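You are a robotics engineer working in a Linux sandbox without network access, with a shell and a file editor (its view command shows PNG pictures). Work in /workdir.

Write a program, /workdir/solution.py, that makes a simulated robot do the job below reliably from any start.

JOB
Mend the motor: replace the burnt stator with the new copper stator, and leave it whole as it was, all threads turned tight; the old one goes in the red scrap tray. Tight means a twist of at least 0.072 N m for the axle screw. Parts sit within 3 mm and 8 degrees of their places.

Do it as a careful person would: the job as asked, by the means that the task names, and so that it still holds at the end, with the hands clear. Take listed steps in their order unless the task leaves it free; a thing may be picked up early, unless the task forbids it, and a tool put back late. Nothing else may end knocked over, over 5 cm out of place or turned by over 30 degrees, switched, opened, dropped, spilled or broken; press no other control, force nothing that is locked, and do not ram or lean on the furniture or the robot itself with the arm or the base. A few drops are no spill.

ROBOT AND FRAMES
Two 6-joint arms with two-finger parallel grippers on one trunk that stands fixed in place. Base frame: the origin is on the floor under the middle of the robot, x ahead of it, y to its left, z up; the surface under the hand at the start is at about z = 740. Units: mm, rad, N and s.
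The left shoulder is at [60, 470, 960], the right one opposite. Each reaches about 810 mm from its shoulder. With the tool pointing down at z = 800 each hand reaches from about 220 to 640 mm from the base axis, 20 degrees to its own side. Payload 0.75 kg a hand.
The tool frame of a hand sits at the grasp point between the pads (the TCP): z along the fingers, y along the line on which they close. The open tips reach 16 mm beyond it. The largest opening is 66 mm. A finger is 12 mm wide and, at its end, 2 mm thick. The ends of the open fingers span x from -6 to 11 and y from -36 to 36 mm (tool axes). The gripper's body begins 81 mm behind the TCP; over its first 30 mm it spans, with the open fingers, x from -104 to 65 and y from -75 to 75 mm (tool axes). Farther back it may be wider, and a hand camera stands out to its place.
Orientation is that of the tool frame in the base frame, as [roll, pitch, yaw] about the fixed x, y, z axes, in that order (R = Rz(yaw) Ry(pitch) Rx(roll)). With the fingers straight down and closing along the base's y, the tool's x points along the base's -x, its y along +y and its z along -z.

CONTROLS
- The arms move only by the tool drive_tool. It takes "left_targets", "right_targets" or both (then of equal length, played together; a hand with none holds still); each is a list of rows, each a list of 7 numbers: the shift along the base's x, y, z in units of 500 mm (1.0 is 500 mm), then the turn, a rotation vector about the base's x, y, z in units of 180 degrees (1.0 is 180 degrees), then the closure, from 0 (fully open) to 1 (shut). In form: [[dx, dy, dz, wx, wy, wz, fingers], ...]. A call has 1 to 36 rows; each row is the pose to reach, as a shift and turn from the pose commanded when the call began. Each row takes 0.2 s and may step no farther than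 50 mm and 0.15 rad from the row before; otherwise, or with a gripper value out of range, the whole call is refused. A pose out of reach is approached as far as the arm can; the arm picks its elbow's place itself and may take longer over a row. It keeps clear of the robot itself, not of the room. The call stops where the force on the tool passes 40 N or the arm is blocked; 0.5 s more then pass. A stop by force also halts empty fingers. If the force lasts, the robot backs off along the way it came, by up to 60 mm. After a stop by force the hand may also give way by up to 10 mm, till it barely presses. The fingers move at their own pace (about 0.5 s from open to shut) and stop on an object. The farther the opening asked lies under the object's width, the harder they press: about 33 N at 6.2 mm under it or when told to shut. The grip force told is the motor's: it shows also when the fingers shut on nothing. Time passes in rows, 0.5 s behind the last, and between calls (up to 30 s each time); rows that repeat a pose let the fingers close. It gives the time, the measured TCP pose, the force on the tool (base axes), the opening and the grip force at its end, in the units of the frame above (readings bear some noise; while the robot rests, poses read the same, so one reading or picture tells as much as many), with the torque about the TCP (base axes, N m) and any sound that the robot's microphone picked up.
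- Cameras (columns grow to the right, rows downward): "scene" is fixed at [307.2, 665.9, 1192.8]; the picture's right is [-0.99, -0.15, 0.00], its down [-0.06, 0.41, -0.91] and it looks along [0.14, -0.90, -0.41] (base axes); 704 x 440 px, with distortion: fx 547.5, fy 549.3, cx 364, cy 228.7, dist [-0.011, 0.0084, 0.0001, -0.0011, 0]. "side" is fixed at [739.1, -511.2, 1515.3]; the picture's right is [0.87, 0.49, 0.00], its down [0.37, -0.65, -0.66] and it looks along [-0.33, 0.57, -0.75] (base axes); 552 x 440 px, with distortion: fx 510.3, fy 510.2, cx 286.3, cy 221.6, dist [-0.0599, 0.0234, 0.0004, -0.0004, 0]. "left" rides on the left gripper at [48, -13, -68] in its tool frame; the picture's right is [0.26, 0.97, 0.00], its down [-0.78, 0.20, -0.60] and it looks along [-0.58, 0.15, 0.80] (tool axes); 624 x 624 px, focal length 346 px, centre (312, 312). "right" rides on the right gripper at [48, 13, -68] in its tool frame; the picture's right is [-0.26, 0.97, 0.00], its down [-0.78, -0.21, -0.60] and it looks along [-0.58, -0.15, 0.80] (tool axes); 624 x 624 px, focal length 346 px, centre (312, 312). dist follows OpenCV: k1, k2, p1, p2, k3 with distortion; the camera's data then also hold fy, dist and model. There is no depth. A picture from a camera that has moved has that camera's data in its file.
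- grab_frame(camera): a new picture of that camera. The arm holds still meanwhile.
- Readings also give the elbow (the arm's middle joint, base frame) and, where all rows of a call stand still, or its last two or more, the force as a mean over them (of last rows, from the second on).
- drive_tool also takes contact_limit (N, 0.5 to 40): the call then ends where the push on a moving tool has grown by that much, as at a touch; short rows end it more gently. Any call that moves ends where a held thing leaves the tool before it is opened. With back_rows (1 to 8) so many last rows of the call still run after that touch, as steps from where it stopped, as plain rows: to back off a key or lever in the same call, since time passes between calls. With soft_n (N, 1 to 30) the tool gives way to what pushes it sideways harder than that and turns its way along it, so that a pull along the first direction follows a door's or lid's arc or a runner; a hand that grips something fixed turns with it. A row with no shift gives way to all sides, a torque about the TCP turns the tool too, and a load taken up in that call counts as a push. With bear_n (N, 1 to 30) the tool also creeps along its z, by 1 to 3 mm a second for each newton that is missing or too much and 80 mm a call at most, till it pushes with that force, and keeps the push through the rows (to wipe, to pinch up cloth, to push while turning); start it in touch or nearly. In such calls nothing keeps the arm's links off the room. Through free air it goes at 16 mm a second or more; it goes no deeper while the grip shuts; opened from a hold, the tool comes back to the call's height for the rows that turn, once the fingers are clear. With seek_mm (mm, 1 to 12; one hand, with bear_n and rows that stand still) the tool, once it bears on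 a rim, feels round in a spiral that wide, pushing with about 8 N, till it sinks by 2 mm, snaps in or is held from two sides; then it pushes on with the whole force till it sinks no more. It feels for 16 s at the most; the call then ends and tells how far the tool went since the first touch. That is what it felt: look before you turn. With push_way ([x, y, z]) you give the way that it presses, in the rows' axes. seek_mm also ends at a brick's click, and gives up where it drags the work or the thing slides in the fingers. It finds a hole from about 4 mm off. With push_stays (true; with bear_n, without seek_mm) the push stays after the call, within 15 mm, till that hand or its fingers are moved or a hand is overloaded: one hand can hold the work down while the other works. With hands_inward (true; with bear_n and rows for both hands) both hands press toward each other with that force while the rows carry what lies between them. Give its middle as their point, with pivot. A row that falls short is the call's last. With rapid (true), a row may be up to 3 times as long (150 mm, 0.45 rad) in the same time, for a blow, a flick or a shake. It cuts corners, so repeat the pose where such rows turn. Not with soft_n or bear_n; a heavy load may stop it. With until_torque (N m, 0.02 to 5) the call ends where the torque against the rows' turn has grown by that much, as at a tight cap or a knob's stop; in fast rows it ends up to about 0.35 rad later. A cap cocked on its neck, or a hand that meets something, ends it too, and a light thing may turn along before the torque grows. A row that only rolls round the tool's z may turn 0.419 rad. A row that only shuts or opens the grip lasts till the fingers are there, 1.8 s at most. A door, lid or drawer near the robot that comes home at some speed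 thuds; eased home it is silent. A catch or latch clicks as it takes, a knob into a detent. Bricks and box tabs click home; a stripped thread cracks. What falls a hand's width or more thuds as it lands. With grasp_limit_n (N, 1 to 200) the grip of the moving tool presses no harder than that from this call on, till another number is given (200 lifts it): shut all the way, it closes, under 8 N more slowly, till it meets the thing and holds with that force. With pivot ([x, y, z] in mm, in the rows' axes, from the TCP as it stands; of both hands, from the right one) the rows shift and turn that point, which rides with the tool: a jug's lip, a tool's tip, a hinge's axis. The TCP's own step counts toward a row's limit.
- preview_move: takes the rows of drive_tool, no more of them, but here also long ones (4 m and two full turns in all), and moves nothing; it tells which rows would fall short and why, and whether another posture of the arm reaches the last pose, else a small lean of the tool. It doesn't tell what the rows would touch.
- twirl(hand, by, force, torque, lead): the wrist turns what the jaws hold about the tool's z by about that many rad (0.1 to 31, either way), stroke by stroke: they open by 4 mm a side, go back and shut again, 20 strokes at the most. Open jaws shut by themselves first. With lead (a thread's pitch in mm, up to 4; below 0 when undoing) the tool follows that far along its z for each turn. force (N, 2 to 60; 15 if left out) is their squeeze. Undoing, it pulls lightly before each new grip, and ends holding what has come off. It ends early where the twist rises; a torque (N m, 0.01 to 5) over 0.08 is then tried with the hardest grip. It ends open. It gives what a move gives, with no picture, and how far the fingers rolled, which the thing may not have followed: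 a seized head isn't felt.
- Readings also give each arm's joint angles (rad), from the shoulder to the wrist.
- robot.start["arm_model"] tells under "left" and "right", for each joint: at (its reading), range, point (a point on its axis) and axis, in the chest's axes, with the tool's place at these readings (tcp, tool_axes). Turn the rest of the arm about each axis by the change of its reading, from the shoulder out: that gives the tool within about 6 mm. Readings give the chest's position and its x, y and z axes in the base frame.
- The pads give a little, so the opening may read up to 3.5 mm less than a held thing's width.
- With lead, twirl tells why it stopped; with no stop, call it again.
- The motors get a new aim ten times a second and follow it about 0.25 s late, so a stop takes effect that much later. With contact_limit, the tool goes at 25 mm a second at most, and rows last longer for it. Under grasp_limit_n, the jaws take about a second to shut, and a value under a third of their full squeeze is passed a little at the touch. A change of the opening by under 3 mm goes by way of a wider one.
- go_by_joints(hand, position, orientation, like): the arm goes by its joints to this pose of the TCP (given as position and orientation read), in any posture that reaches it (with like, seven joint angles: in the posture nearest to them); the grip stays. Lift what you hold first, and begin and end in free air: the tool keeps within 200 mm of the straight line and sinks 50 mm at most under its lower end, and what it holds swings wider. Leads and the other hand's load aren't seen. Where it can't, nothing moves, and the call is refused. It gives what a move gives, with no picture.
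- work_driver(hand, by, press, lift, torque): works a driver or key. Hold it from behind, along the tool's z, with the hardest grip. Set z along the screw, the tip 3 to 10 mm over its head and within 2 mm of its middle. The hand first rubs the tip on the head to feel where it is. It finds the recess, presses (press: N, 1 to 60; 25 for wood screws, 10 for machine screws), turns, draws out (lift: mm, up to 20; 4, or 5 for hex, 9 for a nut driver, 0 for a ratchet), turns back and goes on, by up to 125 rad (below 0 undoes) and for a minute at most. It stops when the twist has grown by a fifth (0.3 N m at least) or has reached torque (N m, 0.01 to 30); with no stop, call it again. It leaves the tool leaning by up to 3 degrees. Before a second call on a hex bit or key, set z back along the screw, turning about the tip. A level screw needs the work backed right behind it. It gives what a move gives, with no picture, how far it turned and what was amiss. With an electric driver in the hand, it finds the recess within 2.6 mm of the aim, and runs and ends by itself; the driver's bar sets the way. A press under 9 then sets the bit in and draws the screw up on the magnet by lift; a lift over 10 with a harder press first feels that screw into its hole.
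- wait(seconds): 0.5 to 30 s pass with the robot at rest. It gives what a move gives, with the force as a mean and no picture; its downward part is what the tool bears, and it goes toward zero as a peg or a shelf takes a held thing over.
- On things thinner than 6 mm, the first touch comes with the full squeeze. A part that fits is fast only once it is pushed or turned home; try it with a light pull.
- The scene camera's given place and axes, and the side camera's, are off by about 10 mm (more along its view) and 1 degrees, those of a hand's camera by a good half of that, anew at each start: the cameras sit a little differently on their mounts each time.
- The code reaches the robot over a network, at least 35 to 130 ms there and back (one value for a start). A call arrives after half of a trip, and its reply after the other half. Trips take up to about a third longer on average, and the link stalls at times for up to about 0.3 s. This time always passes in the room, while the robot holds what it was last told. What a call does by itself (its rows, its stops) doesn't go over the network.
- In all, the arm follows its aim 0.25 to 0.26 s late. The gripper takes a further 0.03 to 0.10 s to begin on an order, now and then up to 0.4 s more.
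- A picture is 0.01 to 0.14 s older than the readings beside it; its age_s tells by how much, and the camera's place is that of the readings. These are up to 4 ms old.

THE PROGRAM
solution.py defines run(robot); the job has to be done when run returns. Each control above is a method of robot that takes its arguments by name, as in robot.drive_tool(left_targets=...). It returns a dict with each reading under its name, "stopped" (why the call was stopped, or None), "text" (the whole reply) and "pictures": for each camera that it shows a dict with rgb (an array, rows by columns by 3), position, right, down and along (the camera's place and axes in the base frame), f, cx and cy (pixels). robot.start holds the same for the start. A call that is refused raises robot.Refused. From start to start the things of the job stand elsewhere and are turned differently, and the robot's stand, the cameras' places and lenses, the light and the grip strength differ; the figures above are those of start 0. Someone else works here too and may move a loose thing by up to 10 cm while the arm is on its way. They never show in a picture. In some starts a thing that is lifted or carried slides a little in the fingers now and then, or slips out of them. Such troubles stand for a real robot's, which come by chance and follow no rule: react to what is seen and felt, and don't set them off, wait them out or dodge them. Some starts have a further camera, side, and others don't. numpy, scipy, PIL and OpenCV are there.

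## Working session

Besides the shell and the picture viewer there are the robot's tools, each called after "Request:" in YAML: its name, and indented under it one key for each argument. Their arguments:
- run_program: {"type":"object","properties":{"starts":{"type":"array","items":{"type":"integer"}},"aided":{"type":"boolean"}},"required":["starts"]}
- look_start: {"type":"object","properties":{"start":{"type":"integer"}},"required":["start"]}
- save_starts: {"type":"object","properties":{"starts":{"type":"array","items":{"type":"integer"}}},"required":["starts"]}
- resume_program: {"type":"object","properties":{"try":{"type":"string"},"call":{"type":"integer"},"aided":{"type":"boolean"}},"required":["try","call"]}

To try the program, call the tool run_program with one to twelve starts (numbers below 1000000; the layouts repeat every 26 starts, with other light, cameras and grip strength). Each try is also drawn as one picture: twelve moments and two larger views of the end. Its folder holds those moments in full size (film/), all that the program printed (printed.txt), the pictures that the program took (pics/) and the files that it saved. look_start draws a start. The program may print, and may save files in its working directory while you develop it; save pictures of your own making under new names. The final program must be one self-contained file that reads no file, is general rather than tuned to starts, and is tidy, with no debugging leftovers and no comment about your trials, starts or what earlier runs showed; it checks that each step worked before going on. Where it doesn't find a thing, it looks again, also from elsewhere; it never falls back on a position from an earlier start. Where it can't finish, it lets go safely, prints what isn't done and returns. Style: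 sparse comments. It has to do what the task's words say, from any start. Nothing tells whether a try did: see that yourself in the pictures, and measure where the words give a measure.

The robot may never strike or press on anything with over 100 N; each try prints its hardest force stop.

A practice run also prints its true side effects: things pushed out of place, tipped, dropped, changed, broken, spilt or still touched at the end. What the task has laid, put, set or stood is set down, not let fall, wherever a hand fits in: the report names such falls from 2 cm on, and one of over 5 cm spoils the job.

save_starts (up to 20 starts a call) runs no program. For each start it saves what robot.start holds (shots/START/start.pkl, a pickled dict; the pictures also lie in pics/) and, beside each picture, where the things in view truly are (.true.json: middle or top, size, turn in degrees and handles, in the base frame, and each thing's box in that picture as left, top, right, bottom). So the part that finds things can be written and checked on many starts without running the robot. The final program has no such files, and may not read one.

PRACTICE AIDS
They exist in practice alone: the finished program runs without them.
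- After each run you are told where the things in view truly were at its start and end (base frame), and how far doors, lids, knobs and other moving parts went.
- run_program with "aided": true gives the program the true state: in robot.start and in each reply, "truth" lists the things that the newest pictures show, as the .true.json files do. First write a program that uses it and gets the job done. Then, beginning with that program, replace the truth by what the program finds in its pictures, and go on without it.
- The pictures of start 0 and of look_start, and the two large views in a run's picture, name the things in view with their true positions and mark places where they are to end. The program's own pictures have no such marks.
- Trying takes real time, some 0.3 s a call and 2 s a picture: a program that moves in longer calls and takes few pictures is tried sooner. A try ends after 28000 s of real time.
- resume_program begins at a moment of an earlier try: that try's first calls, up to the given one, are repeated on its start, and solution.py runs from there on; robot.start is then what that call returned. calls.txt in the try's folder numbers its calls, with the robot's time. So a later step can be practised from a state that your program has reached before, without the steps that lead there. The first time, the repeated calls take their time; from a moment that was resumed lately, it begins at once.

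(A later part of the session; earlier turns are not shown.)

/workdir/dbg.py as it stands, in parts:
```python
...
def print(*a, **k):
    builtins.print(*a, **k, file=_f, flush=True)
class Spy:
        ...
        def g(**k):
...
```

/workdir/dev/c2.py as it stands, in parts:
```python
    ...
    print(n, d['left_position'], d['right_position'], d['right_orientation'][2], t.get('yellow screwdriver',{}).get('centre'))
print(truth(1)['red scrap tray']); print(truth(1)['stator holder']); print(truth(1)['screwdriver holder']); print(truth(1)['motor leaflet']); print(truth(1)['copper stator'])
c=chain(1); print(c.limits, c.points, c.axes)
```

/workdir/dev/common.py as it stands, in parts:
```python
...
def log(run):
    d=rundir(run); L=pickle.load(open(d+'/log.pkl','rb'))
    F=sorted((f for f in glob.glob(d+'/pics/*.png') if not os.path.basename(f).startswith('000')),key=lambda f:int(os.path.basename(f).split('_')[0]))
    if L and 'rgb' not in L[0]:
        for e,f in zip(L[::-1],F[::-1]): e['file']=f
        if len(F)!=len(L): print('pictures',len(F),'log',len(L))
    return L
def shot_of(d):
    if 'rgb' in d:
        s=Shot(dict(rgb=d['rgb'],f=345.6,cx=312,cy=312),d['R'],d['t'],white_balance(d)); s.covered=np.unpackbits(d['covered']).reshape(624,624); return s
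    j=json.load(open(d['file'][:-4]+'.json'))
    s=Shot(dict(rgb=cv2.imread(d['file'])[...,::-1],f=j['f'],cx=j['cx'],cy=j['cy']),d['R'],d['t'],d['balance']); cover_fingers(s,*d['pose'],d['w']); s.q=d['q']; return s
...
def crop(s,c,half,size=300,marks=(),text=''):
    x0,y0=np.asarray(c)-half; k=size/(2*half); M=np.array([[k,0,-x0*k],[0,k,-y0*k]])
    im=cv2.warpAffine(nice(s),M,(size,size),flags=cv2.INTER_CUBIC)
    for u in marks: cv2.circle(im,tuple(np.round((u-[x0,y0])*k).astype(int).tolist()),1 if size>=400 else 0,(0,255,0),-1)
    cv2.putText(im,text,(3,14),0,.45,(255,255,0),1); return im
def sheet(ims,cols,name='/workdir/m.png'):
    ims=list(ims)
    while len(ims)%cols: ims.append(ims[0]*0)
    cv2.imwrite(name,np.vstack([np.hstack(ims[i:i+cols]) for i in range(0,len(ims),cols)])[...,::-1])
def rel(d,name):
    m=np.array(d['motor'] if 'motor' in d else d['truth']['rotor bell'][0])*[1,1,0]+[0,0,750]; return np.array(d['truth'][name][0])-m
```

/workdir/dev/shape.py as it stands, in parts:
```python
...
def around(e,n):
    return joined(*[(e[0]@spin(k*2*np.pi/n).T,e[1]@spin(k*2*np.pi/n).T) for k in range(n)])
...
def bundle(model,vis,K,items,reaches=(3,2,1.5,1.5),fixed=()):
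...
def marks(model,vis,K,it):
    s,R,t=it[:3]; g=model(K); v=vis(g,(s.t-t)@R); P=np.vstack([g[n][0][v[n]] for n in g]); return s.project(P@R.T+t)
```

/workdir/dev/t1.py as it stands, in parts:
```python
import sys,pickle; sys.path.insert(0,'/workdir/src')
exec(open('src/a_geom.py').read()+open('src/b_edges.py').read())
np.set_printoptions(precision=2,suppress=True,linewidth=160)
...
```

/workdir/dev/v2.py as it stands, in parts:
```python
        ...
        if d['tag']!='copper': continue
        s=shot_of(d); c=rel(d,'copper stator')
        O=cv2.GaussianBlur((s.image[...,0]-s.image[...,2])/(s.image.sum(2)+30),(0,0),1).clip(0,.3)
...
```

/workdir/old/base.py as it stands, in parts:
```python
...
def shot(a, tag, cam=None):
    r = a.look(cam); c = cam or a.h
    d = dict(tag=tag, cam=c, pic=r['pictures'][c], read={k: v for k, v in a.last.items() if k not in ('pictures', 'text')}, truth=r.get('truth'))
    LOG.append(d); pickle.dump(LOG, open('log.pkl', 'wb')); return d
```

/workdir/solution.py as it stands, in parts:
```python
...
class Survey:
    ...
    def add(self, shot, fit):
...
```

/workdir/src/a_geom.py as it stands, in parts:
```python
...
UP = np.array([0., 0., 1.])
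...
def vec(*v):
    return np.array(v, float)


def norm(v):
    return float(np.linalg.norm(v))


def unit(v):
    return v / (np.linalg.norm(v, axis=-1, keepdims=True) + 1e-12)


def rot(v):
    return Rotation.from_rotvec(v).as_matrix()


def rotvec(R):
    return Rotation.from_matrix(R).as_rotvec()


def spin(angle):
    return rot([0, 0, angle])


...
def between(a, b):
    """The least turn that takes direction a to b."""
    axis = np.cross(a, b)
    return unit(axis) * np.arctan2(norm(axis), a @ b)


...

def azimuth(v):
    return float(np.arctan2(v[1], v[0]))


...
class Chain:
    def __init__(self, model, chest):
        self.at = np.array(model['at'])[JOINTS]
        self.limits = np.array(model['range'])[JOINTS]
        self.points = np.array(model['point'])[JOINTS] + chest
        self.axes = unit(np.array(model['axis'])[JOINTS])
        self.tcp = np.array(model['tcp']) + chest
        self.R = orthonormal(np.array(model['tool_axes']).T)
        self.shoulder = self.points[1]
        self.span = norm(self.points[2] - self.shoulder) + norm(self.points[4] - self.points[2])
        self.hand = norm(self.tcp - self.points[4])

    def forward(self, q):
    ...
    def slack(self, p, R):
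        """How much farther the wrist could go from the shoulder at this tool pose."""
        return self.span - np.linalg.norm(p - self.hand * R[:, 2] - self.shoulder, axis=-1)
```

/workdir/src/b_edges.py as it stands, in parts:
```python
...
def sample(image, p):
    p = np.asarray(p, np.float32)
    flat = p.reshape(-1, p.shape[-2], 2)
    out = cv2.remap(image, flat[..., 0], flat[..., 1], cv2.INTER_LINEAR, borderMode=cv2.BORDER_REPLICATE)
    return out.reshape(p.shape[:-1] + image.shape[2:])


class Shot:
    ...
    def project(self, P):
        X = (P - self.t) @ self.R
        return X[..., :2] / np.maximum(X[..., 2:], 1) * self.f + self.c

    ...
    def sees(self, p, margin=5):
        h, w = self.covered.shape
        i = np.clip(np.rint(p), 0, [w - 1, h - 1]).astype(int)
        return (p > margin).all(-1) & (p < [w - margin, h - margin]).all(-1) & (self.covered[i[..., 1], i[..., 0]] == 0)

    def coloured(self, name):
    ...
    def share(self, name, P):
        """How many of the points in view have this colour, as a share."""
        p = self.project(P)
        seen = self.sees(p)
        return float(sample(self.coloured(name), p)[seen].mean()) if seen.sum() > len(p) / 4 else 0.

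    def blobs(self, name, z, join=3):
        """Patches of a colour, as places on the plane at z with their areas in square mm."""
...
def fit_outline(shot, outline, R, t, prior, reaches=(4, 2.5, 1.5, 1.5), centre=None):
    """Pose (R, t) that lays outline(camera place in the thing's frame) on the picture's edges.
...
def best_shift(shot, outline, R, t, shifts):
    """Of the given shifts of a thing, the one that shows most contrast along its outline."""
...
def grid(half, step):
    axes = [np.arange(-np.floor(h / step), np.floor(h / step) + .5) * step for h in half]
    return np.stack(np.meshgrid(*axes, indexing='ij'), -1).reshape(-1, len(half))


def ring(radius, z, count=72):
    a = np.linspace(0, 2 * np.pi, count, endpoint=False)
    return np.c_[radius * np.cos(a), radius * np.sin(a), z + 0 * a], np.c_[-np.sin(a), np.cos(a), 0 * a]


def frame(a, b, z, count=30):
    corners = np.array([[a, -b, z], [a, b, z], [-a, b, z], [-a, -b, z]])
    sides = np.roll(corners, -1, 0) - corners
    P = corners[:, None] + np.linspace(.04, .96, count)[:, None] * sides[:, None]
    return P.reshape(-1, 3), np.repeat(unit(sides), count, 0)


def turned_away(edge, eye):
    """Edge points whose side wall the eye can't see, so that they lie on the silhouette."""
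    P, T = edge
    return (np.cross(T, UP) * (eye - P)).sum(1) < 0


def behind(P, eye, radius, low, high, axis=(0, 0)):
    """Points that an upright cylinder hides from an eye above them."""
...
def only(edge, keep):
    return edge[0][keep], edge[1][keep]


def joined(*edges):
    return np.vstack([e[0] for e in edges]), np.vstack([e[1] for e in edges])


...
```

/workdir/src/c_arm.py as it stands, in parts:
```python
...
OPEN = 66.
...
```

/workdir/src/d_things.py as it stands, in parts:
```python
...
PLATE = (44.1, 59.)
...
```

View /workdir/m.png

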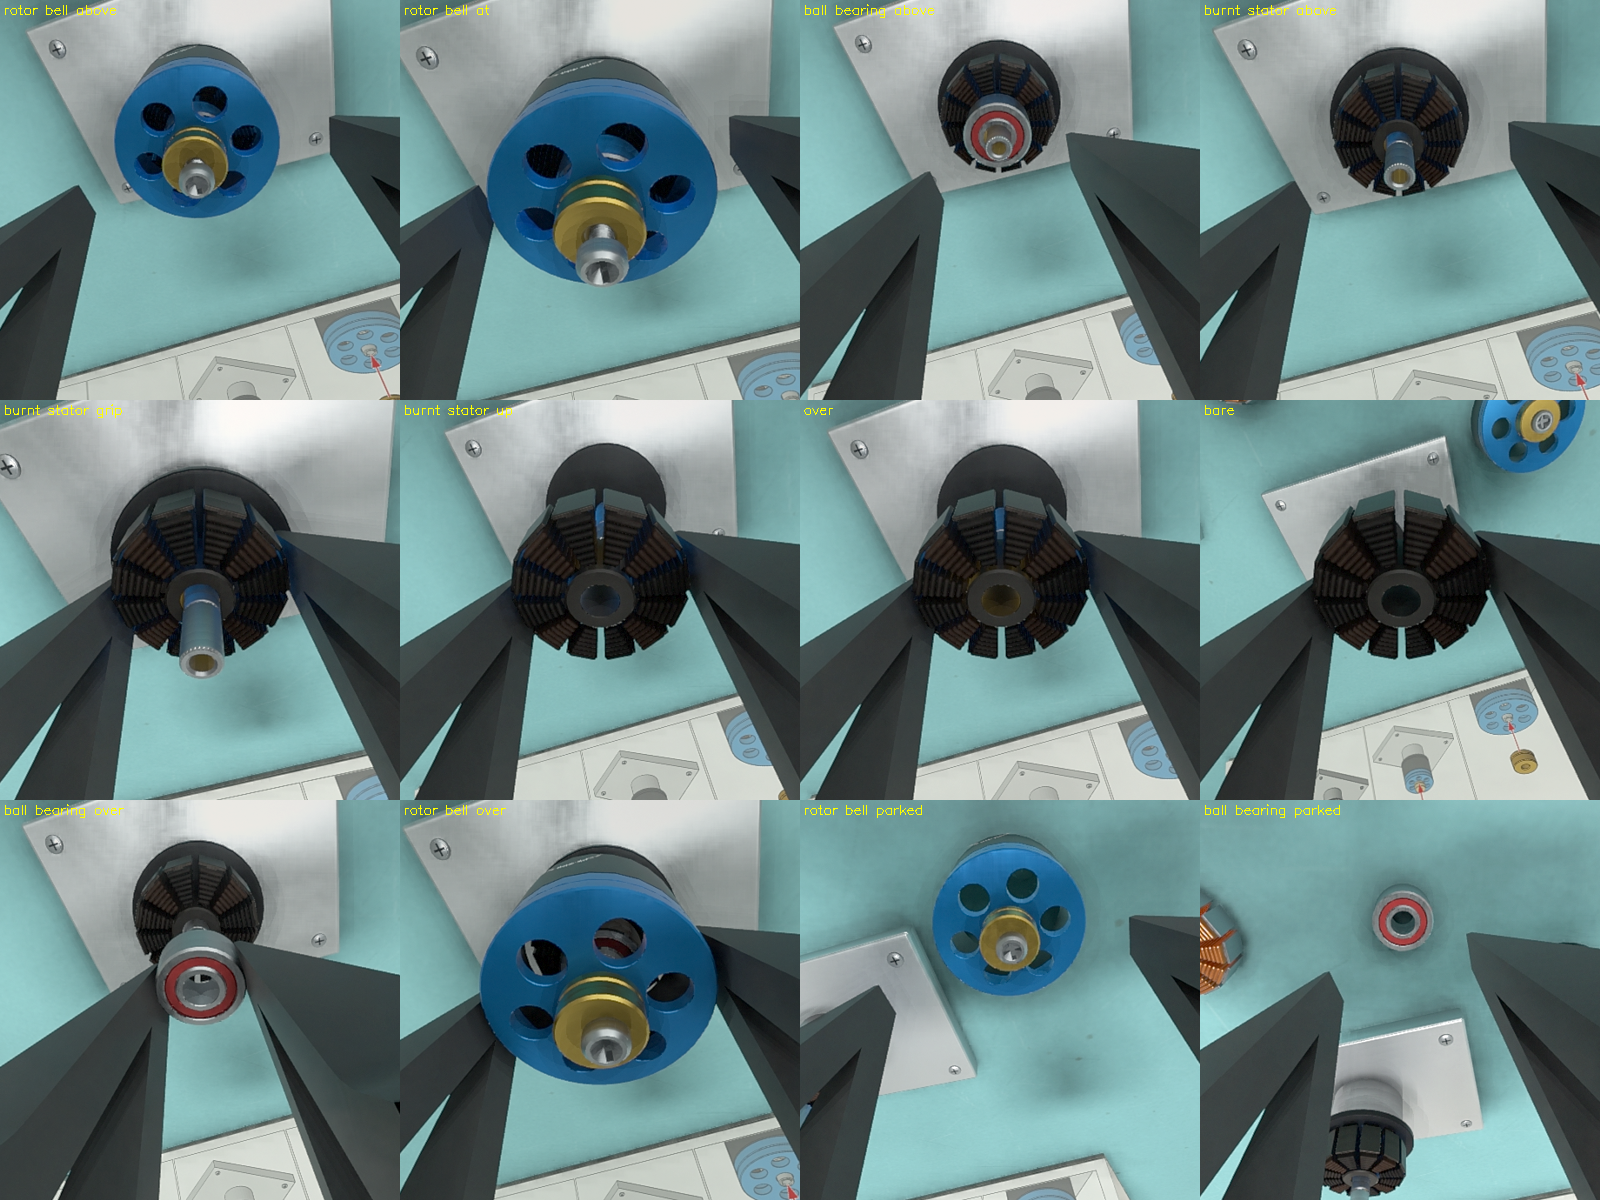

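```bash
cd /workdir; cat > dev/v5.py <<'E'
exec(open('/workdir/dev/shape.py').read())
c=vec(473.68,-155.15,749.3)
A,B,C=log('013'),log('015'),log('014')
def base(k):
    return dict(plate=frame(*PLATE,0),low=ring(k['rf'],k['zf'],72),top=ring(k['rf'],25,72),axle=ring(k['ra'],k['za'],20),hole=ring(k['rh'],k['za'],16))
def vis(g,eye):
    return dict(plate=turned_away(g['plate'],eye)&~behind(g['plate'][0],eye,26.5,18,45),low=~turned_away(g['low'],eye),top=turned_away(g['top'],eye)&~behind(g['top'][0],eye,20.5,25,43),axle=turned_away(g['axle'],eye),hole=np.ones(16,bool))
K=dict(rf=24.5,zf=21,ra=4,za=61,rh=2.4)
S=[shot_of(A[i]) for i in (9,10,14,15,16,8,13)]
items=[[s,np.eye(3),c.copy(),c[2],0] for s in S]
for it in items:
    f=fit_outline(it[0],plate_outline,np.eye(3),c,[3,3,2,.005,.005,.02],(8,5,3,2,1.5)); it[1],it[2]=f.R,f.t; print(f.share,f.count,f.t-c)
bundle(base,vis,K,items,(6,4,3,2,1.5))
for it in items: print(np.degrees(rotvec(it[1])),it[2]-c)
ims=[crop(it[0],it[0].project(it[2]+[0,0,35]),45*346/norm(it[2]+[0,0,35]-it[0].t),500,marks(base,vis,K,it)) for it in [items[i] for i in (2,3,6)]]
D=log('017'); print([d['tag'] for d in D])
for d in (D[0],D[4],D[-1]):
    s=shot_of(d); ims.append(crop(s,s.project(c+[0,0,66]),70,500,np.vstack([s.project(c+ring(8.7,66.4,24)[0]),s.project(c+ring(4.5,68.5,16)[0])]),d['tag']))
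sheet(ims,3)
E
python3 dev/v5.py
```

```text
0.7638888888888888 55 [ 0.   -0.44 -0.77]
0.7966101694915254 47 [ 0.33 -0.47 -1.02]
0.8095238095238095 51 [ 0.17  0.13 -0.36]
0.8867924528301887 47 [ 0.2  -0.09 -0.65]
0.8333333333333334 45 [ 0.46 -0.64 -0.94]
1.0 15 [-0.47  0.   -0.23]
1.0 40 [-0.5   0.72 -0.35]
{'rf': 24.39, 'zf': 23.11, 'ra': 4.07, 'za': 61.11, 'rh': 2.26}
   plate n 371 mad 0.19 in 0.89 strength 34
   low n 122 mad 0.17 in 0.97 strength 62
   top n 85 mad 0.12 in 1.00 strength 61
   axle n 60 mad 0.29 in 0.88 strength 35
   hole n 91 mad 0.20 in 0.90 strength 33
[ 0.09 -0.1  -0.28] [ 0.04 -0.52 -0.59]
[ 0.06 -0.52 -0.36] [ 0.4  -0.55 -0.73]
[ 0.16 -0.31 -0.42] [ 0.22  0.02 -0.13]
[ 0.08 -0.36 -0.49] [ 0.16 -0.13 -0.5 ]
[ 0.   -0.39 -0.51] [ 0.45 -0.66 -0.82]
[-0.    0.   -0.54] [-0.77  0.   -0.  ]
[ 0.1  -0.27 -0.59] [-2.12  0.66  0.28]
['s0', 's1', 's2', 's3', 's4', 's5', 's6', 's7', 's8', 'seated', 'f8', 'f12', 'f18', 'f25', 'f200']
```

View /workdir/m.png

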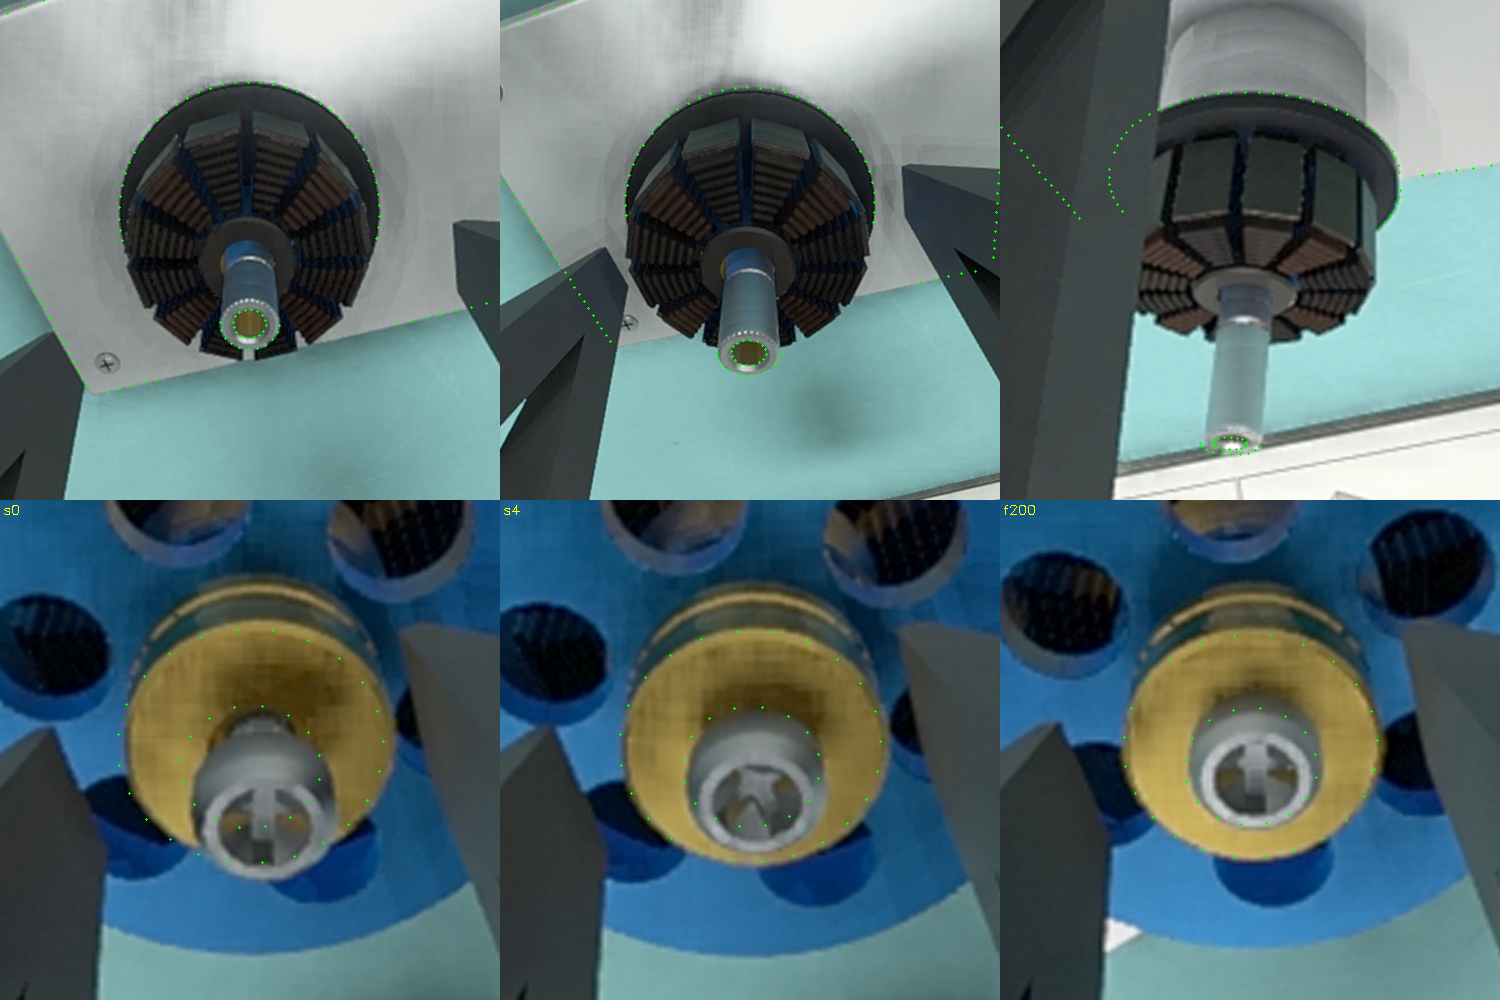

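```bash
cd /workdir; cat > dev/v6.py <<'E'
exec(open('/workdir/dev/shape.py').read())
c=vec(473.68,-155.15,749.3)
D=log('017')+log('018')+log('019')
D=[d for d in D if d['w']>18 and d['tag'] not in ('s0','s1','s2','s3','s4','s5','s6')]
print([d['tag'] for d in D])
def moved(e,d): return e[0]+d,e[1]
def m(k):
    return dict(rim=ring(24,0,72),holes=around(moved(ring(4.6,0,12),[0,14.8,0]),6),wfar=ring(k['rw'],k['zw'],36),wnear=ring(k['rw'],k['zn'],36),far=ring(k['rf'],k['zf'],24),near=ring(k['rn'],k['zs'],24),rec=ring(k['rr'],k['zr'],20))
def vis(g,eye):
    hid=lambda e: behind(e[0],eye,10,0,9)|behind(e[0],eye,6,9,14)
    return dict(rim=turned_away(g['rim'],eye)&~hid(g['rim']),holes=~turned_away(g['holes'],eye)&~hid(g['holes']),wfar=turned_away(g['wfar'],eye),wnear=~turned_away(g['wnear'],eye),far=turned_away(g['far'],eye),near=~turned_away(g['near'],eye),rec=np.ones(20,bool))
K=dict(rw=8.7,zw=8.6,zn=8.8,rf=4,zf=12,rn=4.5,zs=9,rr=2.8,zr=12.5)
items=[[shot_of(d),np.eye(3),c+[0,0,58],c[2]+58,0] for d in D[::2]]
for it in items:
    out=lambda eye:(lambda g:(lambda v:joined(*[only(g[n],v[n]) for n in ('rim','holes','wfar')]))(vis(g,eye)))(m(K))
    it[2]=best_shift(it[0],out,it[1],it[2],grid((4,4,0),.5))[0]
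    f=fit_outline(it[0],out,it[1],it[2],[2,2,2,.005,.005,.05]); it[1],it[2]=f.R,f.t
bundle(m,vis,K,items,(3,3,2,1.5))
for it in items: print(np.degrees(rotvec(it[1])),it[2]-c)
ims=[crop(it[0],it[0].project(it[2]+[0,0,9]),60,400,marks(m,vis,K,it)) for it in items[:6]]
sheet(ims,3)
E
python3 dev/v6.py
```

```text
['s7', 's8', 'seated', 'f8', 'f12', 'f18', 'f25', 'f200', 'a', 'e']
{'rw': 8.85, 'zw': 8.65, 'zn': 8.58, 'rf': 3.58, 'zf': 12.97, 'rn': 4.41, 'zs': 9.06, 'rr': 2.79, 'zr': 12.98}
   rim n 138 mad 0.09 in 1.00 strength 51
   holes n 85 mad 0.17 in 0.95 strength 32
   wfar n 100 mad 0.25 in 0.93 strength 48
   wnear n 74 mad 0.14 in 0.97 strength 39
   far n 64 mad 0.09 in 0.95 strength 31
   near n 48 mad 0.13 in 0.96 strength 17
   rec n 100 mad 0.12 in 1.00 strength 55
[ 0.75 -0.23 -0.41] [ 0.67 -0.26 58.31]
[ 0.7  -0.23 -0.55] [ 0.32 -0.22 58.18]
[ 0.34 -0.29 -0.53] [ 0.39 -0.59 58.28]
[ 0.34 -0.44 -0.49] [ 0.72 -0.63 58.37]
[ 0.63 -0.3  -0.28] [ 0.46 -0.18 58.68]
```

View /workdir/m.png

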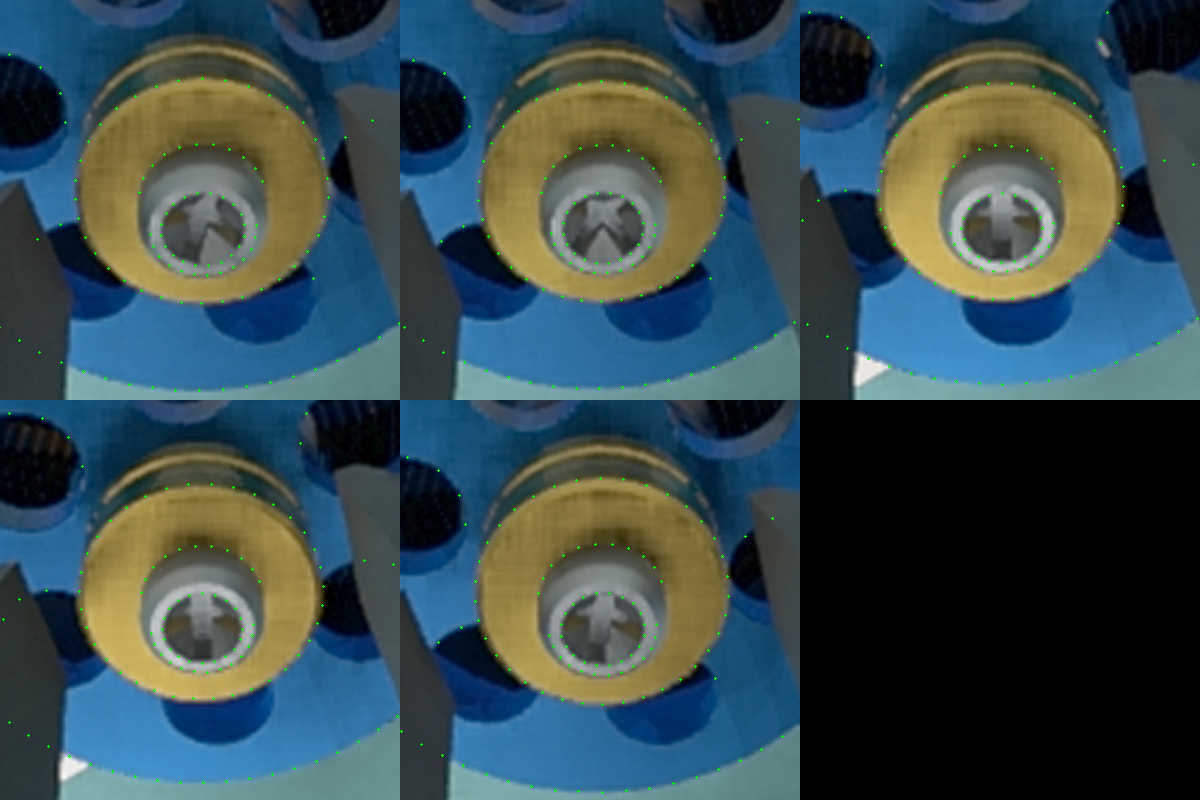

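```bash
cd /workdir; python3 - <<'E'
import re
s=open('src/a_geom.py').read()
s=s.replace("""        self.span = norm(self.points[2] - self.shoulder) + norm(self.points[4] - self.points[2])
        self.hand = norm(self.tcp - self.points[4])
""","""        upper, self.forearm = self.points[2] - self.shoulder, norm(self.points[4] - self.points[2])
        self.span = norm(upper) + self.forearm
        self.hand = norm(self.tcp - self.points[4])
        lowest = rot(self.axes[1] * (self.limits[1, 1] - self.at[1])) @ upper
        self.lowest_elbow = norm(lowest[:2]), lowest[2]
""")
s=s.replace("""        return self.span - np.linalg.norm(p - self.hand * R[:, 2] - self.shoulder, axis=-1)
""","""        wrist, (elbow_r, elbow_z) = p - self.hand * R[..., 2] - self.shoulder, self.lowest_elbow
        r, z = np.linalg.norm(wrist[..., :2], axis=-1), wrist[..., 2]
        return np.where(z * elbow_r > r * elbow_z, self.span - np.hypot(r, z), self.forearm - np.hypot(r - elbow_r, z - elbow_z))
""")
s=s.replace('''def azimuth(v):''','''def levelled(R):
    return rot(between(R[:, 2], UP * np.sign(R[2, 2]))) @ R


def azimuth(v):''')
open('src/a_geom.py','w').write(s)
s=open('src/b_edges.py').read()
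s=s.replace('''def turned_away(edge, eye):''','''def segment(a, b, count=3):
    a, b = vec(*a), vec(*b)
    return np.linspace(a, b, count), np.tile(unit(b - a), (count, 1))


def around(P, count):
    return np.vstack([np.asarray(P, float) @ spin(2 * np.pi * i / count).T for i in range(count)])


def repeated(edge, count):
    return around(edge[0], count), around(edge[1], count)


def turned_away(edge, eye):''')
s=s.replace('''def joined(*edges):''','''def far_side(edge, eye):
    return only(edge, turned_away(edge, eye))


def near_side(edge, eye):
    return only(edge, ~turned_away(edge, eye))


def unhidden(edge, eye, *cylinder):
    return only(edge, ~behind(edge[0], eye, *cylinder))


def joined(*edges):''')
open('src/b_edges.py','w').write(s)
E
cat > src/d_things.py <<'E'


# Sizes of the motor, from the top of its plate.
TABLE = -10.
PLATE = (44.1, 59.)
FLANGE = (24.4, 25.)
AXLE = 61.
SCREW = 71.


def plate_outline(eye):
    return unhidden(far_side(frame(*PLATE, 0), eye), eye, 26.5, 18, 60)


def base_outline(eye):
    return joined(plate_outline(eye), near_side(ring(FLANGE[0], FLANGE[1] - 1.9), eye))


def motor_outline(eye):
    return joined(unhidden(plate_outline(eye), eye, 10, 58, SCREW), unhidden(far_side(ring(24, 58), eye), eye, 9.5, 58, SCREW),
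                  unhidden(far_side(ring(8.85, 66.6, 36), eye), eye, 5, 67, SCREW))


def screw_outline(eye):
    return joined(far_side(ring(3.58, 0, 24), eye), ring(2.79, 0, 20), near_side(ring(4.41, -3.9, 24), eye))


def spot_motor(shot, yaws):
    """The best fit of the whole motor to any blue patch of the bell's size that has the table around it."""
    best = None
    for top, area, _ in shot.blobs('blue', 56):
        if 900 < area < 3600 and shot.share('table', top * [1, 1, 0] + ring(105, TABLE)[0]) > .4:
            guesses = [(*best_shift(shot, motor_outline, spin(yaw), top * [1, 1, 0], grid((12, 12, 0), 2)), yaw) for yaw in yaws]
            for t, _, yaw in sorted(guesses, key=lambda g: -g[1])[:3]:
                fit = fit_outline(shot, motor_outline, spin(yaw), t, [20, 20, 20, .1, .1, .1], (10, 7, 5, 3, 2, 1.5, 1.5))
                if fit.share > .6 and fit.count > (best.count if best else 55):
                    best = fit
    return best


class Thing:
    """Something of known shape and colour. Its frame (R, t) has its origin in the middle of its top."""
    period = 0.
    least_match, least_share = .3, .5

    def __init__(self):
        self.R, self.t = np.eye(3), None

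    def match(self, shot, turns, places, areas):
        """Of these poses, the one that has the thing's colour on the first areas and not on the second."""
        tint, best = cv2.GaussianBlur(shot.coloured(self.colour), (0, 0), 1.5), (-1, turns[0], places[0])
        for R in turns:
            shares = []
            for P in areas:
                p = shot.project(places[:, None] + P @ R.T)
                seen = shot.sees(p)
                shares.append((sample(tint, p) * seen).sum(1) / np.maximum(seen.sum(1), .6 * len(P)))
            score = shares[0] - shares[1]
            if score.max() > best[0]:
                best = score.max(), R, places[score.argmax()]
        return best

    def fit(self, shot, R, t, shift, turn, axes=np.eye(3)):
        """The pose that the picture shows within about shift and turn (along these axes) of R, t; None if it isn't there."""
        areas, shift, turn = self.areas((shot.t - t) @ R), vec(*shift), vec(*turn)
        spins = [spin(a) for a in np.arange(-4, 5) * self.period / 9 if abs(a) <= turn[2]] if self.period else [np.eye(3)]
        across = shift * (np.arange(3) != np.abs(unit(t - shot.t) @ axes / shift).argmin())
        _, R1, t1 = self.match(shot, [R @ S for S in spins[::2]], t + grid(across, self.step) @ axes.T, areas)
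        turns = [rot(axes @ w) @ R @ S for w in grid(turn * [1, 1, 0], .15) if norm(w) <= turn.max() for S in spins]
        score, R1, t1 = self.match(shot, turns, t1 + grid(np.minimum(across, self.step), self.step / 2) @ axes.T, areas)
        both = np.kron(np.eye(2), axes)
        prior = both @ np.diag(1 / np.r_[shift, turn] ** 2) @ both.T
        fit = fit_outline(shot, self.outline, R1, t1, prior, self.reaches, (R, t))
        fit.match = self.match(shot, [fit.R], fit.t[None], areas)[0]
        return fit if fit.match > self.least_match and fit.share > self.least_share else None

    def search(self, shot):
        """Fits to all patches of the right colour and size."""
        for t, area, _ in shot.blobs(self.colour, TABLE + self.height * self.patch_level, 4):
            if self.patch[0] < area < self.patch[1]:
                fit = self.fit(shot, levelled(self.R), np.r_[t[:2], TABLE + self.height], (self.step * 4,) * 2 + (6,), self.doubt)
                if fit:
                    yield fit


class Tray(Thing):
    name, colour = 'scrap tray', 'red'
    half, height, floor = (65., 50.), 32., TABLE + 4
    period, step, reaches = np.pi, 5., (8, 5, 3, 2, 2)
    least_match = .6

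    def outline(self, eye, grow=0.):
        a, b = np.add(self.half, grow)
        return joined(far_side(frame(a, b, 0, 16), eye), near_side(frame(a, b, -self.height, 16), eye))

    def areas(self, eye):
        return self.outline(eye, -7)[0], self.outline(eye, 7)[0]

    def search(self, shot):
        for t, area, hull in shot.blobs(self.colour, TABLE + self.height / 2, 4):
            if 7000 < area < 30000:
                for quarter in (0, 90):
                    R = spin(np.radians(cv2.minAreaRect(hull)[2] + quarter))
                    fit = self.fit(shot, R, np.r_[t[:2], TABLE + self.height], (25, 25, 3), (.02, .02, .3))
                    if fit:
                        yield fit


class Part(Thing):
    """A part that goes on the axle: seat is the height of its top there, depth that of the grip below its top."""
    reaches, doubt = (4, 3, 2, 1.5, 1.5), (.03, .03, 1)

    def __init__(self, mounted=True):
        self.R, self.t = np.eye(3), vec(0, 0, self.seat) if mounted else None

    @property
    def mounted(self):
        return self.t is not None and norm(self.t - [0, 0, self.seat]) < 3


class Stator(Part):
    radius, height, seat, depth, width, opening = 20., 17., 42., 7., 39.6, 56.
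    period, step, patch, patch_level = np.pi / 6, 2., (550, 2600), .8
    sides = repeated(joined(segment((11, -1.87, -.55), (17, -3.16, -.55)), segment((17, 3.16, -.55), (11, 1.87, -.55))), 12)
    ends = repeated(segment((19, -2.5, -.6), (19, 2.5, -.6)), 12)
    windings = around([[r, y * r / 17, -1] for r in (11, 14, 17) for y in (-2, 0, 2)], 12)
    slots = around([[13, 0, -1], [17, 0, -1]] @ spin(np.pi / 12).T, 12)


class NewStator(Stator):
    name, colour = 'copper stator', 'copper'
    doubt = (.46, .46, 1)

    def outline(self, eye):
        return joined(ring(7.8, 0, 30), ring(4.33, 0, 18), self.sides, self.ends)

    def areas(self, eye):
        return self.windings, np.vstack([self.slots, ring(21.5, -1, 24)[0], ring(6.3, 0, 18)[0]])


class BurntStator(Stator):
    name, colour = 'burnt stator', 'dark'
    patch_level, least_share = .5, .3

    def outline(self, eye, grow=0.):
        return joined(far_side(ring(19.2 + grow, -1), eye), near_side(ring(19.4 + grow, -16), eye))

    def areas(self, eye):
        return np.vstack([self.windings, self.outline(eye, -2.5)[0]]), self.outline(eye, 3)[0]


class Bearing(Part):
    name, colour = 'bearing', 'red'
    radius, height, seat, depth, width, opening = 11., 11., 53., 3., 20.4, 36.
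    step, patch, patch_level = 1., (130, 420), 1.

    def outline(self, eye):
        return joined(far_side(ring(11, -.54, 40), eye), near_side(ring(11, -10.25, 40), eye),
                      ring(8.74, -.23, 36), ring(6.2, -.23, 30), ring(4.38, 0, 20))

    def areas(self, eye):
        return ring(7.5, -.2, 30)[0], np.vstack([ring(10, 0, 20)[0], ring(5, 0, 20)[0]])


class Bell(Part):
    """The rotor bell; the washer and the loose screw ride on it."""
    name, colour = 'rotor bell', 'blue'
    radius, height, seat, depth, width, opening = 24.3, 32., 58., 12., 48.2, OPEN
    period, step, patch, patch_level = np.pi / 3, 2., (1000, 3600), .95
    holes = repeated((ring(4.6, 0, 12)[0] + [0, 14.8, 0], ring(4.6, 0, 12)[1]), 6)

    def in_view(self, edge, eye):
        return unhidden(unhidden(edge, eye, 10, 0, 9), eye, 6, 9, 19)

    def outline(self, eye):
        return joined(self.in_view(joined(far_side(ring(24, 0), eye), near_side(self.holes, eye)), eye),
                      near_side(ring(24.2, -9.2, 48), eye), near_side(ring(24.2, -32.2, 48), eye))

    def areas(self, eye):
        face = np.vstack([ring(21.8, 0, 36)[0], around([[12, 0, 0], [15, 0, 0], [18, 0, 0]], 6)])
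        holes = around([[0, 12.5, 0], [0, 17, 0], [2.3, 14.8, 0], [-2.3, 14.8, 0]], 6)
        return (self.in_view((face, face), eye)[0],
                np.vstack([self.in_view((holes, holes), eye)[0], far_side(ring(26.5, 0, 36), eye)[0], ring(6, 9, 8)[0]]))

    def screw_height(self, shot):
        """How far the screw's head stands above its tight place; None if it isn't there."""
        seated = self.t + (SCREW - self.seat) * self.R[:, 2]
        shifts = grid((.6, .6, 6.5), .3) + [0, 0, 6]
        t, _ = best_shift(shot, screw_outline, self.R, seated, shifts[::3] @ self.R.T)
        rise = (t - seated) @ self.R[:, 2]
        fit = fit_outline(shot, screw_outline, self.R, t, [.15, .15, 3, .02, .02, .01], (3, 2, 1.5), (self.R, seated + rise * self.R[:, 2]))
        return (fit.t - seated) @ self.R[:, 2] if fit.share > .6 else None
E
cat > dev/t2.py <<'E'
exec(open('/workdir/dev/common.py').read())
import time
for T in (Part,Tray): T.least_match=-1; T.least_share=-1
BurntStator.least_share=-1
def P(f,c): return 'm%.2f s%.2f n%d'%(f.match,f.share,f.count), f.t-c, np.degrees(between(UP,f.R[:,2])).round(1), round(np.degrees(azimuth(f.R[:,0])),1)
for run in ('027_start12','028_start2','028_start3','028_start5','028_start8','028_start20','028_start25','028_start14'):
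    L=log(run); print(run, L[-1]['truth']['copper stator'], L[-1]['truth']['red scrap tray'])
    for d in L:
        s=shot_of(d); c=rel(L[-1],'copper stator')+[0,0,8.5]; t0=time.time()
        print(' ',d['tag'],'cu',*[x for f in NewStator(False).search(s) for x in P(f,c)],'%.1fs'%(time.time()-t0))
        if d['tag']!='copper':
            c=rel(L[-1],'red scrap tray')+[0,0,16]
            for f in Tray().search(s):
                if f.match>.4: print('       tray',*P(f,c))
E
python3 dev/t2.py
```

```text
027_start12 ([403.0, -77.0, 754.0], 91.0, 16) ([335.0, 96.0, 756.0], -77.0, 0)
  tour cu 0.0s
  tour cu m0.40 s0.52 n58 [ 3.8   2.4  -4.16] [ 3.1 12.3 -0. ] 3.2 0.4s
  tour cu m0.56 s0.94 n147 [-0.77  1.69 -6.21] [  0.4 -15.    0. ] 0.7 0.4s
  tour cu m0.61 s0.88 n137 [-0.08 -0.38 -7.01] [ -6.4 -14.6   0. ] -0.2 0.4s
       tray m1.00 s0.84 n54 [ 2.16  2.92 -7.33] [-0.9 -0.4  0. ] 103.1
  survey cu m0.69 s0.90 n140 [-1.16  1.8  -6.63] [  1.5 -20.3   0. ] -0.7 0.4s
  survey cu m0.67 s0.98 n153 [-1.33  0.27 -2.86] [  0.3 -16.6   0. ] 0.5 0.4s
  survey cu m0.61 s0.55 n67 [ 0.77  0.19 -5.56] [21.6 20.7 -0. ] 1.1 0.4s
  survey cu m0.38 s0.50 n62 [ 4.64  1.14 -9.03] [ 9.2 24.8 -0. ] -2.8 0.4s
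  copper cu m0.76 s0.77 n120 [ 0.68  1.47 -8.91] [  1.4 -16.2   0. ] 1.2 0.4s
  copper cu m0.88 s0.83 n130 [ 0.81 -0.34 -8.81] [ -1.3 -15.2   0. ] 0.4 0.4s
  copper cu m0.76 s0.74 n116 [-0.59  1.86 -8.87] [  4.6 -11.6   0. ] 1.0 0.4s
028_start2 ([527.0, -3.0, 754.0], 79.0, 16) ([350.0, 138.0, 756.0], -114.0, 0)
  tour cu 0.0s
  tour cu m0.57 s0.85 n132 [ 4.15  2.39 -3.72] [ 0.6 15.4 -0. ] -11.6 0.4s
  tour cu m0.37 s0.82 n128 [ 5.8   1.63 -5.47] [ 0.2 15.3 -0. ] -12.1 0.4s
       tray m0.88 s0.93 n26 [ 0.43  2.32 -0.55] [ 0. -0.  0.] 66.3
       tray m0.40 s0.79 n22 [ -0.91 -10.55  -4.87] [-1.7  0.7  0. ] 155.9
  tour cu 0.0s
       tray m0.97 s0.96 n51 [ 0.91  2.92 -2.42] [-1.8  0.3  0. ] 66.0
  survey cu 0.0s
  survey cu 0.0s
  survey cu m0.64 s0.98 n153 [ 2.73  0.33 -1.84] [ 0.6 15.5 -0. ] -11.5 0.4s
  survey cu m0.62 s0.96 n146 [ 2.79  0.43 -1.02] [-0.3 15.7  0. ] -11.4 0.4s
  copper cu m0.72 s0.98 n153 [ 2.46  0.49 -0.23] [-0.4 15.6  0. ] -11.8 0.4s
  copper cu m0.67 s0.94 n147 [ 2.27  0.21 -0.17] [-0.2 15.7  0. ] -11.7 0.4s
  copper cu m0.76 s0.97 n152 [1.47 0.32 0.21] [-0.3 15.8  0. ] -11.7 0.4s
028_start3 ([378.0, -125.0, 759.0], 11.0, 0) ([321.0, -13.0, 756.0], -86.0, 0)
  tour cu m0.59 s0.93 n145 [ 2.93  4.11 -8.06] [ 1.3 -0.2  0. ] 10.7 0.4s
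  tour cu 0.0s
  tour cu m0.56 s0.90 n141 [ 1.84 -0.45 -7.25] [-1.1 -3.8  0. ] 10.3 0.4s
       tray m1.00 s0.80 n40 [ 1.49  3.48 -5.86] [-0.6 -0.2  0. ] 93.7
  tour cu m0.61 s0.92 n143 [ 1.83 -1.25 -5.65] [-1.9 -2.4  0. ] 10.8 0.4s
       tray m1.00 s0.92 n59 [ 0.54  0.72 -1.91] [ 0.2 -0.3  0. ] 94.0
  survey cu m0.65 s0.96 n149 [ 1.56  0.19 -4.4 ] [ 0.8 -2.9  0. ] 9.8 0.4s
  survey cu m0.61 s0.93 n145 [ 2.09  1.4  -4.04] [ 0.7 -1.5  0. ] 10.5 0.4s
       tray m0.45 s0.59 n13 [ 8.37 -2.81 -1.62] [-0.4  0.1  0. ] 4.3
       tray m0.88 s0.83 n24 [ 6.04  3.49 -0.75] [ 0.2 -0.1  0. ] 94.2
  survey cu m0.75 s0.72 n113 [  0.83   0.32 -10.35] [-1.5 -2.5  0. ] 9.8 0.4s
  survey cu m0.74 s0.77 n120 [ 1.24  1.12 -9.55] [-1.6 -1.1  0. ] 10.4 0.4s
  copper cu m0.70 s0.95 n148 [ 1.08  0.74 -2.67] [-0.1 -1.1  0. ] 10.5 0.4s
  copper cu m0.70 s0.90 n141 [ 1.19 -0.05 -2.28] [-1.5 -1.3  0. ] 10.2 0.4s
  copper cu m0.69 s0.83 n129 [ 1.39  1.54 -6.16] [ 4.2 -4.8  0. ] 10.4 0.4s
028_start5 ([475.0, -102.0, 759.0], -109.0, 0) ([381.0, 55.0, 756.0], -81.0, 0)
  tour cu 0.0s
  tour cu m0.61 s0.92 n143 [ 2.58  2.45 -8.86] [ 1.7  0.  -0. ] 10.8 0.4s
  tour cu m0.48 s0.87 n135 [ 4.79  0.92 -7.94] [ 0.8 -2.7  0. ] 11.1 0.4s
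       tray m0.82 s0.80 n36 [ 1.5   3.82 -3.99] [-0.4 -0.1  0. ] 98.7
  tour cu m0.59 s0.92 n143 [ 3.55 -0.68 -6.58] [-0.5 -2.5  0. ] 10.8 0.4s
       tray m0.46 s0.44 n28 [-17.04  12.68  -0.29] [-0.1  0.1  0. ] 8.4
       tray m0.99 s0.86 n55 [ 2.83  2.49 -4.65] [ 0.1  0.5 -0. ] 98.5
  survey cu m0.75 s0.90 n140 [ 0.83  0.47 -3.25] [ 2.  -2.5  0. ] 10.5 0.4s
  survey cu m0.67 s0.93 n145 [ 2.5   1.56 -3.42] [ 0.9 -1.8  0. ] 10.4 0.4s
  survey cu m0.71 s0.76 n118 [  0.95  -0.86 -10.72] [ 1.3  4.4 -0. ] 10.2 0.4s
  survey cu m0.83 s0.77 n120 [ 1.46  0.56 -8.86] [ 0.1 -1.9  0. ] 10.5 0.4s
  copper cu m0.81 s0.83 n130 [ 0.69  0.38 -2.62] [ 1.  -2.5  0. ] 10.8 0.4s
  copper cu m0.79 s0.90 n140 [ 0.77  0.12 -3.17] [-1.4 -2.7  0. ] 10.6 0.4s
  copper cu m0.80 s0.88 n137 [ 0.73  0.9  -3.34] [ 1.7 -2.7  0. ] 10.7 0.4s
028_start8 ([567.0, -31.0, 755.0], 7.0, 18) ([450.0, -39.0, 756.0], -104.0, 0)
  tour cu 0.0s
  tour cu 0.0s
       tray m0.83 s0.90 n28 [-0.3   1.39  0.  ] [ 0.1 -0.3  0. ] 76.5
  tour cu m0.42 s0.83 n129 [ 6.47 -0.13 -5.82] [17.1 -0.1  0. ] 5.9 0.4s
       tray m0.89 s0.93 n51 [ 3.36  1.97 -3.42] [ 0.5  1.1 -0. ] 76.8
       tray m0.50 s0.71 n37 [-18.36  -0.81   2.74] [ 0.1 -0.1  0. ] 166.3
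  tour cu 0.0s
       tray m0.89 s0.80 n44 [ 0.32 -1.46 -1.59] [ 0.3  0.2 -0. ] 76.5
       tray m0.50 s0.28 n13 [23.66  1.36  1.08] [-0.   0.2  0. ] 160.8
  survey cu 0.0s
  survey cu 0.0s
  survey cu 0.0s
  survey cu 0.0s
  copper cu m0.84 s0.94 n146 [-1.84 -1.83 -1.31] [18.   2.6 -0. ] 7.0 0.4s
  copper cu m0.73 s0.90 n141 [-1.08 -1.65 -1.69] [18.1  3.  -0. ] 7.3 0.4s
  copper cu m0.87 s0.92 n143 [-1.26 -1.5  -1.49] [17.8  2.2 -0. ] 6.8 0.4s
028_start20 ([370.0, -54.0, 757.0], -50.0, 26) ([369.0, 118.0, 756.0], -72.0, 0)
  tour cu 0.0s
  tour cu 0.0s
  tour cu m0.56 s0.94 n147 [ 0.19  3.22 -4.38] [-20.8 -14.7   0. ] 11.1 0.4s
  tour cu m0.59 s0.95 n148 [ 0.25  2.89 -3.49] [-17.8 -14.5   0. ] 11.9 0.4s
       tray m0.80 s0.65 n36 [10.27  5.42 -3.12] [-0.2 -0.3  0. ] 107.3
  survey cu 0.0s
  survey cu m0.57 s0.88 n138 [-0.17  6.6  -4.23] [-20.8 -14.4   0. ] 11.8 0.4s
  survey cu 0.0s
  survey cu 0.0s
  copper cu m0.78 s0.96 n149 [-1.58  3.15 -1.05] [-21.1 -14.5   0. ] 11.4 0.4s
  copper cu m0.65 s0.60 n93 [ 1.42  1.56 -6.79] [  3.1 -12.8   0. ] -14.1 0.4s
  copper cu m0.76 s0.89 n139 [-1.1   4.16 -2.27] [-20.5 -14.9   0. ] 11.2 0.4s
028_start25 ([606.0, -170.0, 749.0], 34.0, 0) ([370.0, -14.0, 756.0], -98.0, 0)
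  tour cu 0.0s
  tour cu m0.52 s0.90 n141 [-0.65  0.36 -0.67] [-0.3 -1.   0. ] 3.7 0.4s
  tour cu m0.41 s0.72 n113 [-0.62  1.9  -1.53] [-0.1 -0.1  0. ] 4.4 0.4s
       tray m1.00 s0.88 n45 [ 2.97  3.13 -6.66] [ 0.2 -0.3  0. ] 82.0
  tour cu 0.0s
       tray m1.00 s0.81 n52 [ 2.65  0.2  -4.31] [ 1.   0.5 -0. ] 81.8
  survey cu 0.0s
  survey cu m0.39 s0.71 n111 [ 1.17  0.12 -2.05] [-0.3 -0.8  0. ] 2.4 0.4s
  survey cu m0.60 s1.00 n149 [ 0.16  1.02 -1.63] [-0.5 -0.8  0. ] 3.8 0.4s
  survey cu m0.61 s0.98 n153 [-0.54  0.26 -0.07] [-0.5  0.5  0. ] 3.7 0.4s
  copper cu m0.80 s0.97 n151 [-0.06  0.02  0.14] [-1.5  0.4  0. ] 3.8 0.4s
  copper cu m0.79 s0.96 n149 [-0.07  0.68 -0.19] [ 0.5  1.3 -0. ] 3.8 0.4s
  copper cu m0.79 s0.92 n144 [ 0.62 -0.44 -0.12] [-1.9 -0.2  0. ] 3.9 0.4s
028_start14 ([483.0, 187.0, 749.0], 150.0, 0) ([358.0, 172.0, 756.0], -95.0, 0)
  tour cu 0.0s
  tour cu 0.0s
  tour cu 0.0s
  tour cu m0.44 s0.92 n143 [ 0.36 -1.03 -0.27] [-0.6 -0.7  0. ] -0.6 0.4s
       tray m0.99 s0.98 n63 [ 3.11  4.13 -4.92] [-1.5 -0.3  0. ] 84.3
  survey cu 0.0s
  survey cu 0.0s
  survey cu 0.0s
  survey cu 0.0s
```

```bash
cd /workdir; cat > dev/t3.py <<'E'
exec(open('/workdir/dev/common.py').read())
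Part.least_match=-1; Part.least_share=-1
ims=[]
for run,i in (('027_start12',8),('028_start3',10),('028_start5',7),('028_start20',9),('028_start25',9),('028_start2',9)):
    L=log(run); d=L[i]; s=shot_of(d); c=NewStator(False); f=max(c.search(s),key=lambda f:f.match)
    P=c.outline((s.t-f.t)@f.R)[0]
    ims.append(crop(s,s.project(f.t),28*346/norm(f.t-s.t),530,s.project(P@f.R.T+f.t),run))
sheet(ims,3)
E
python3 dev/t3.py
```

```text
(no output)
```

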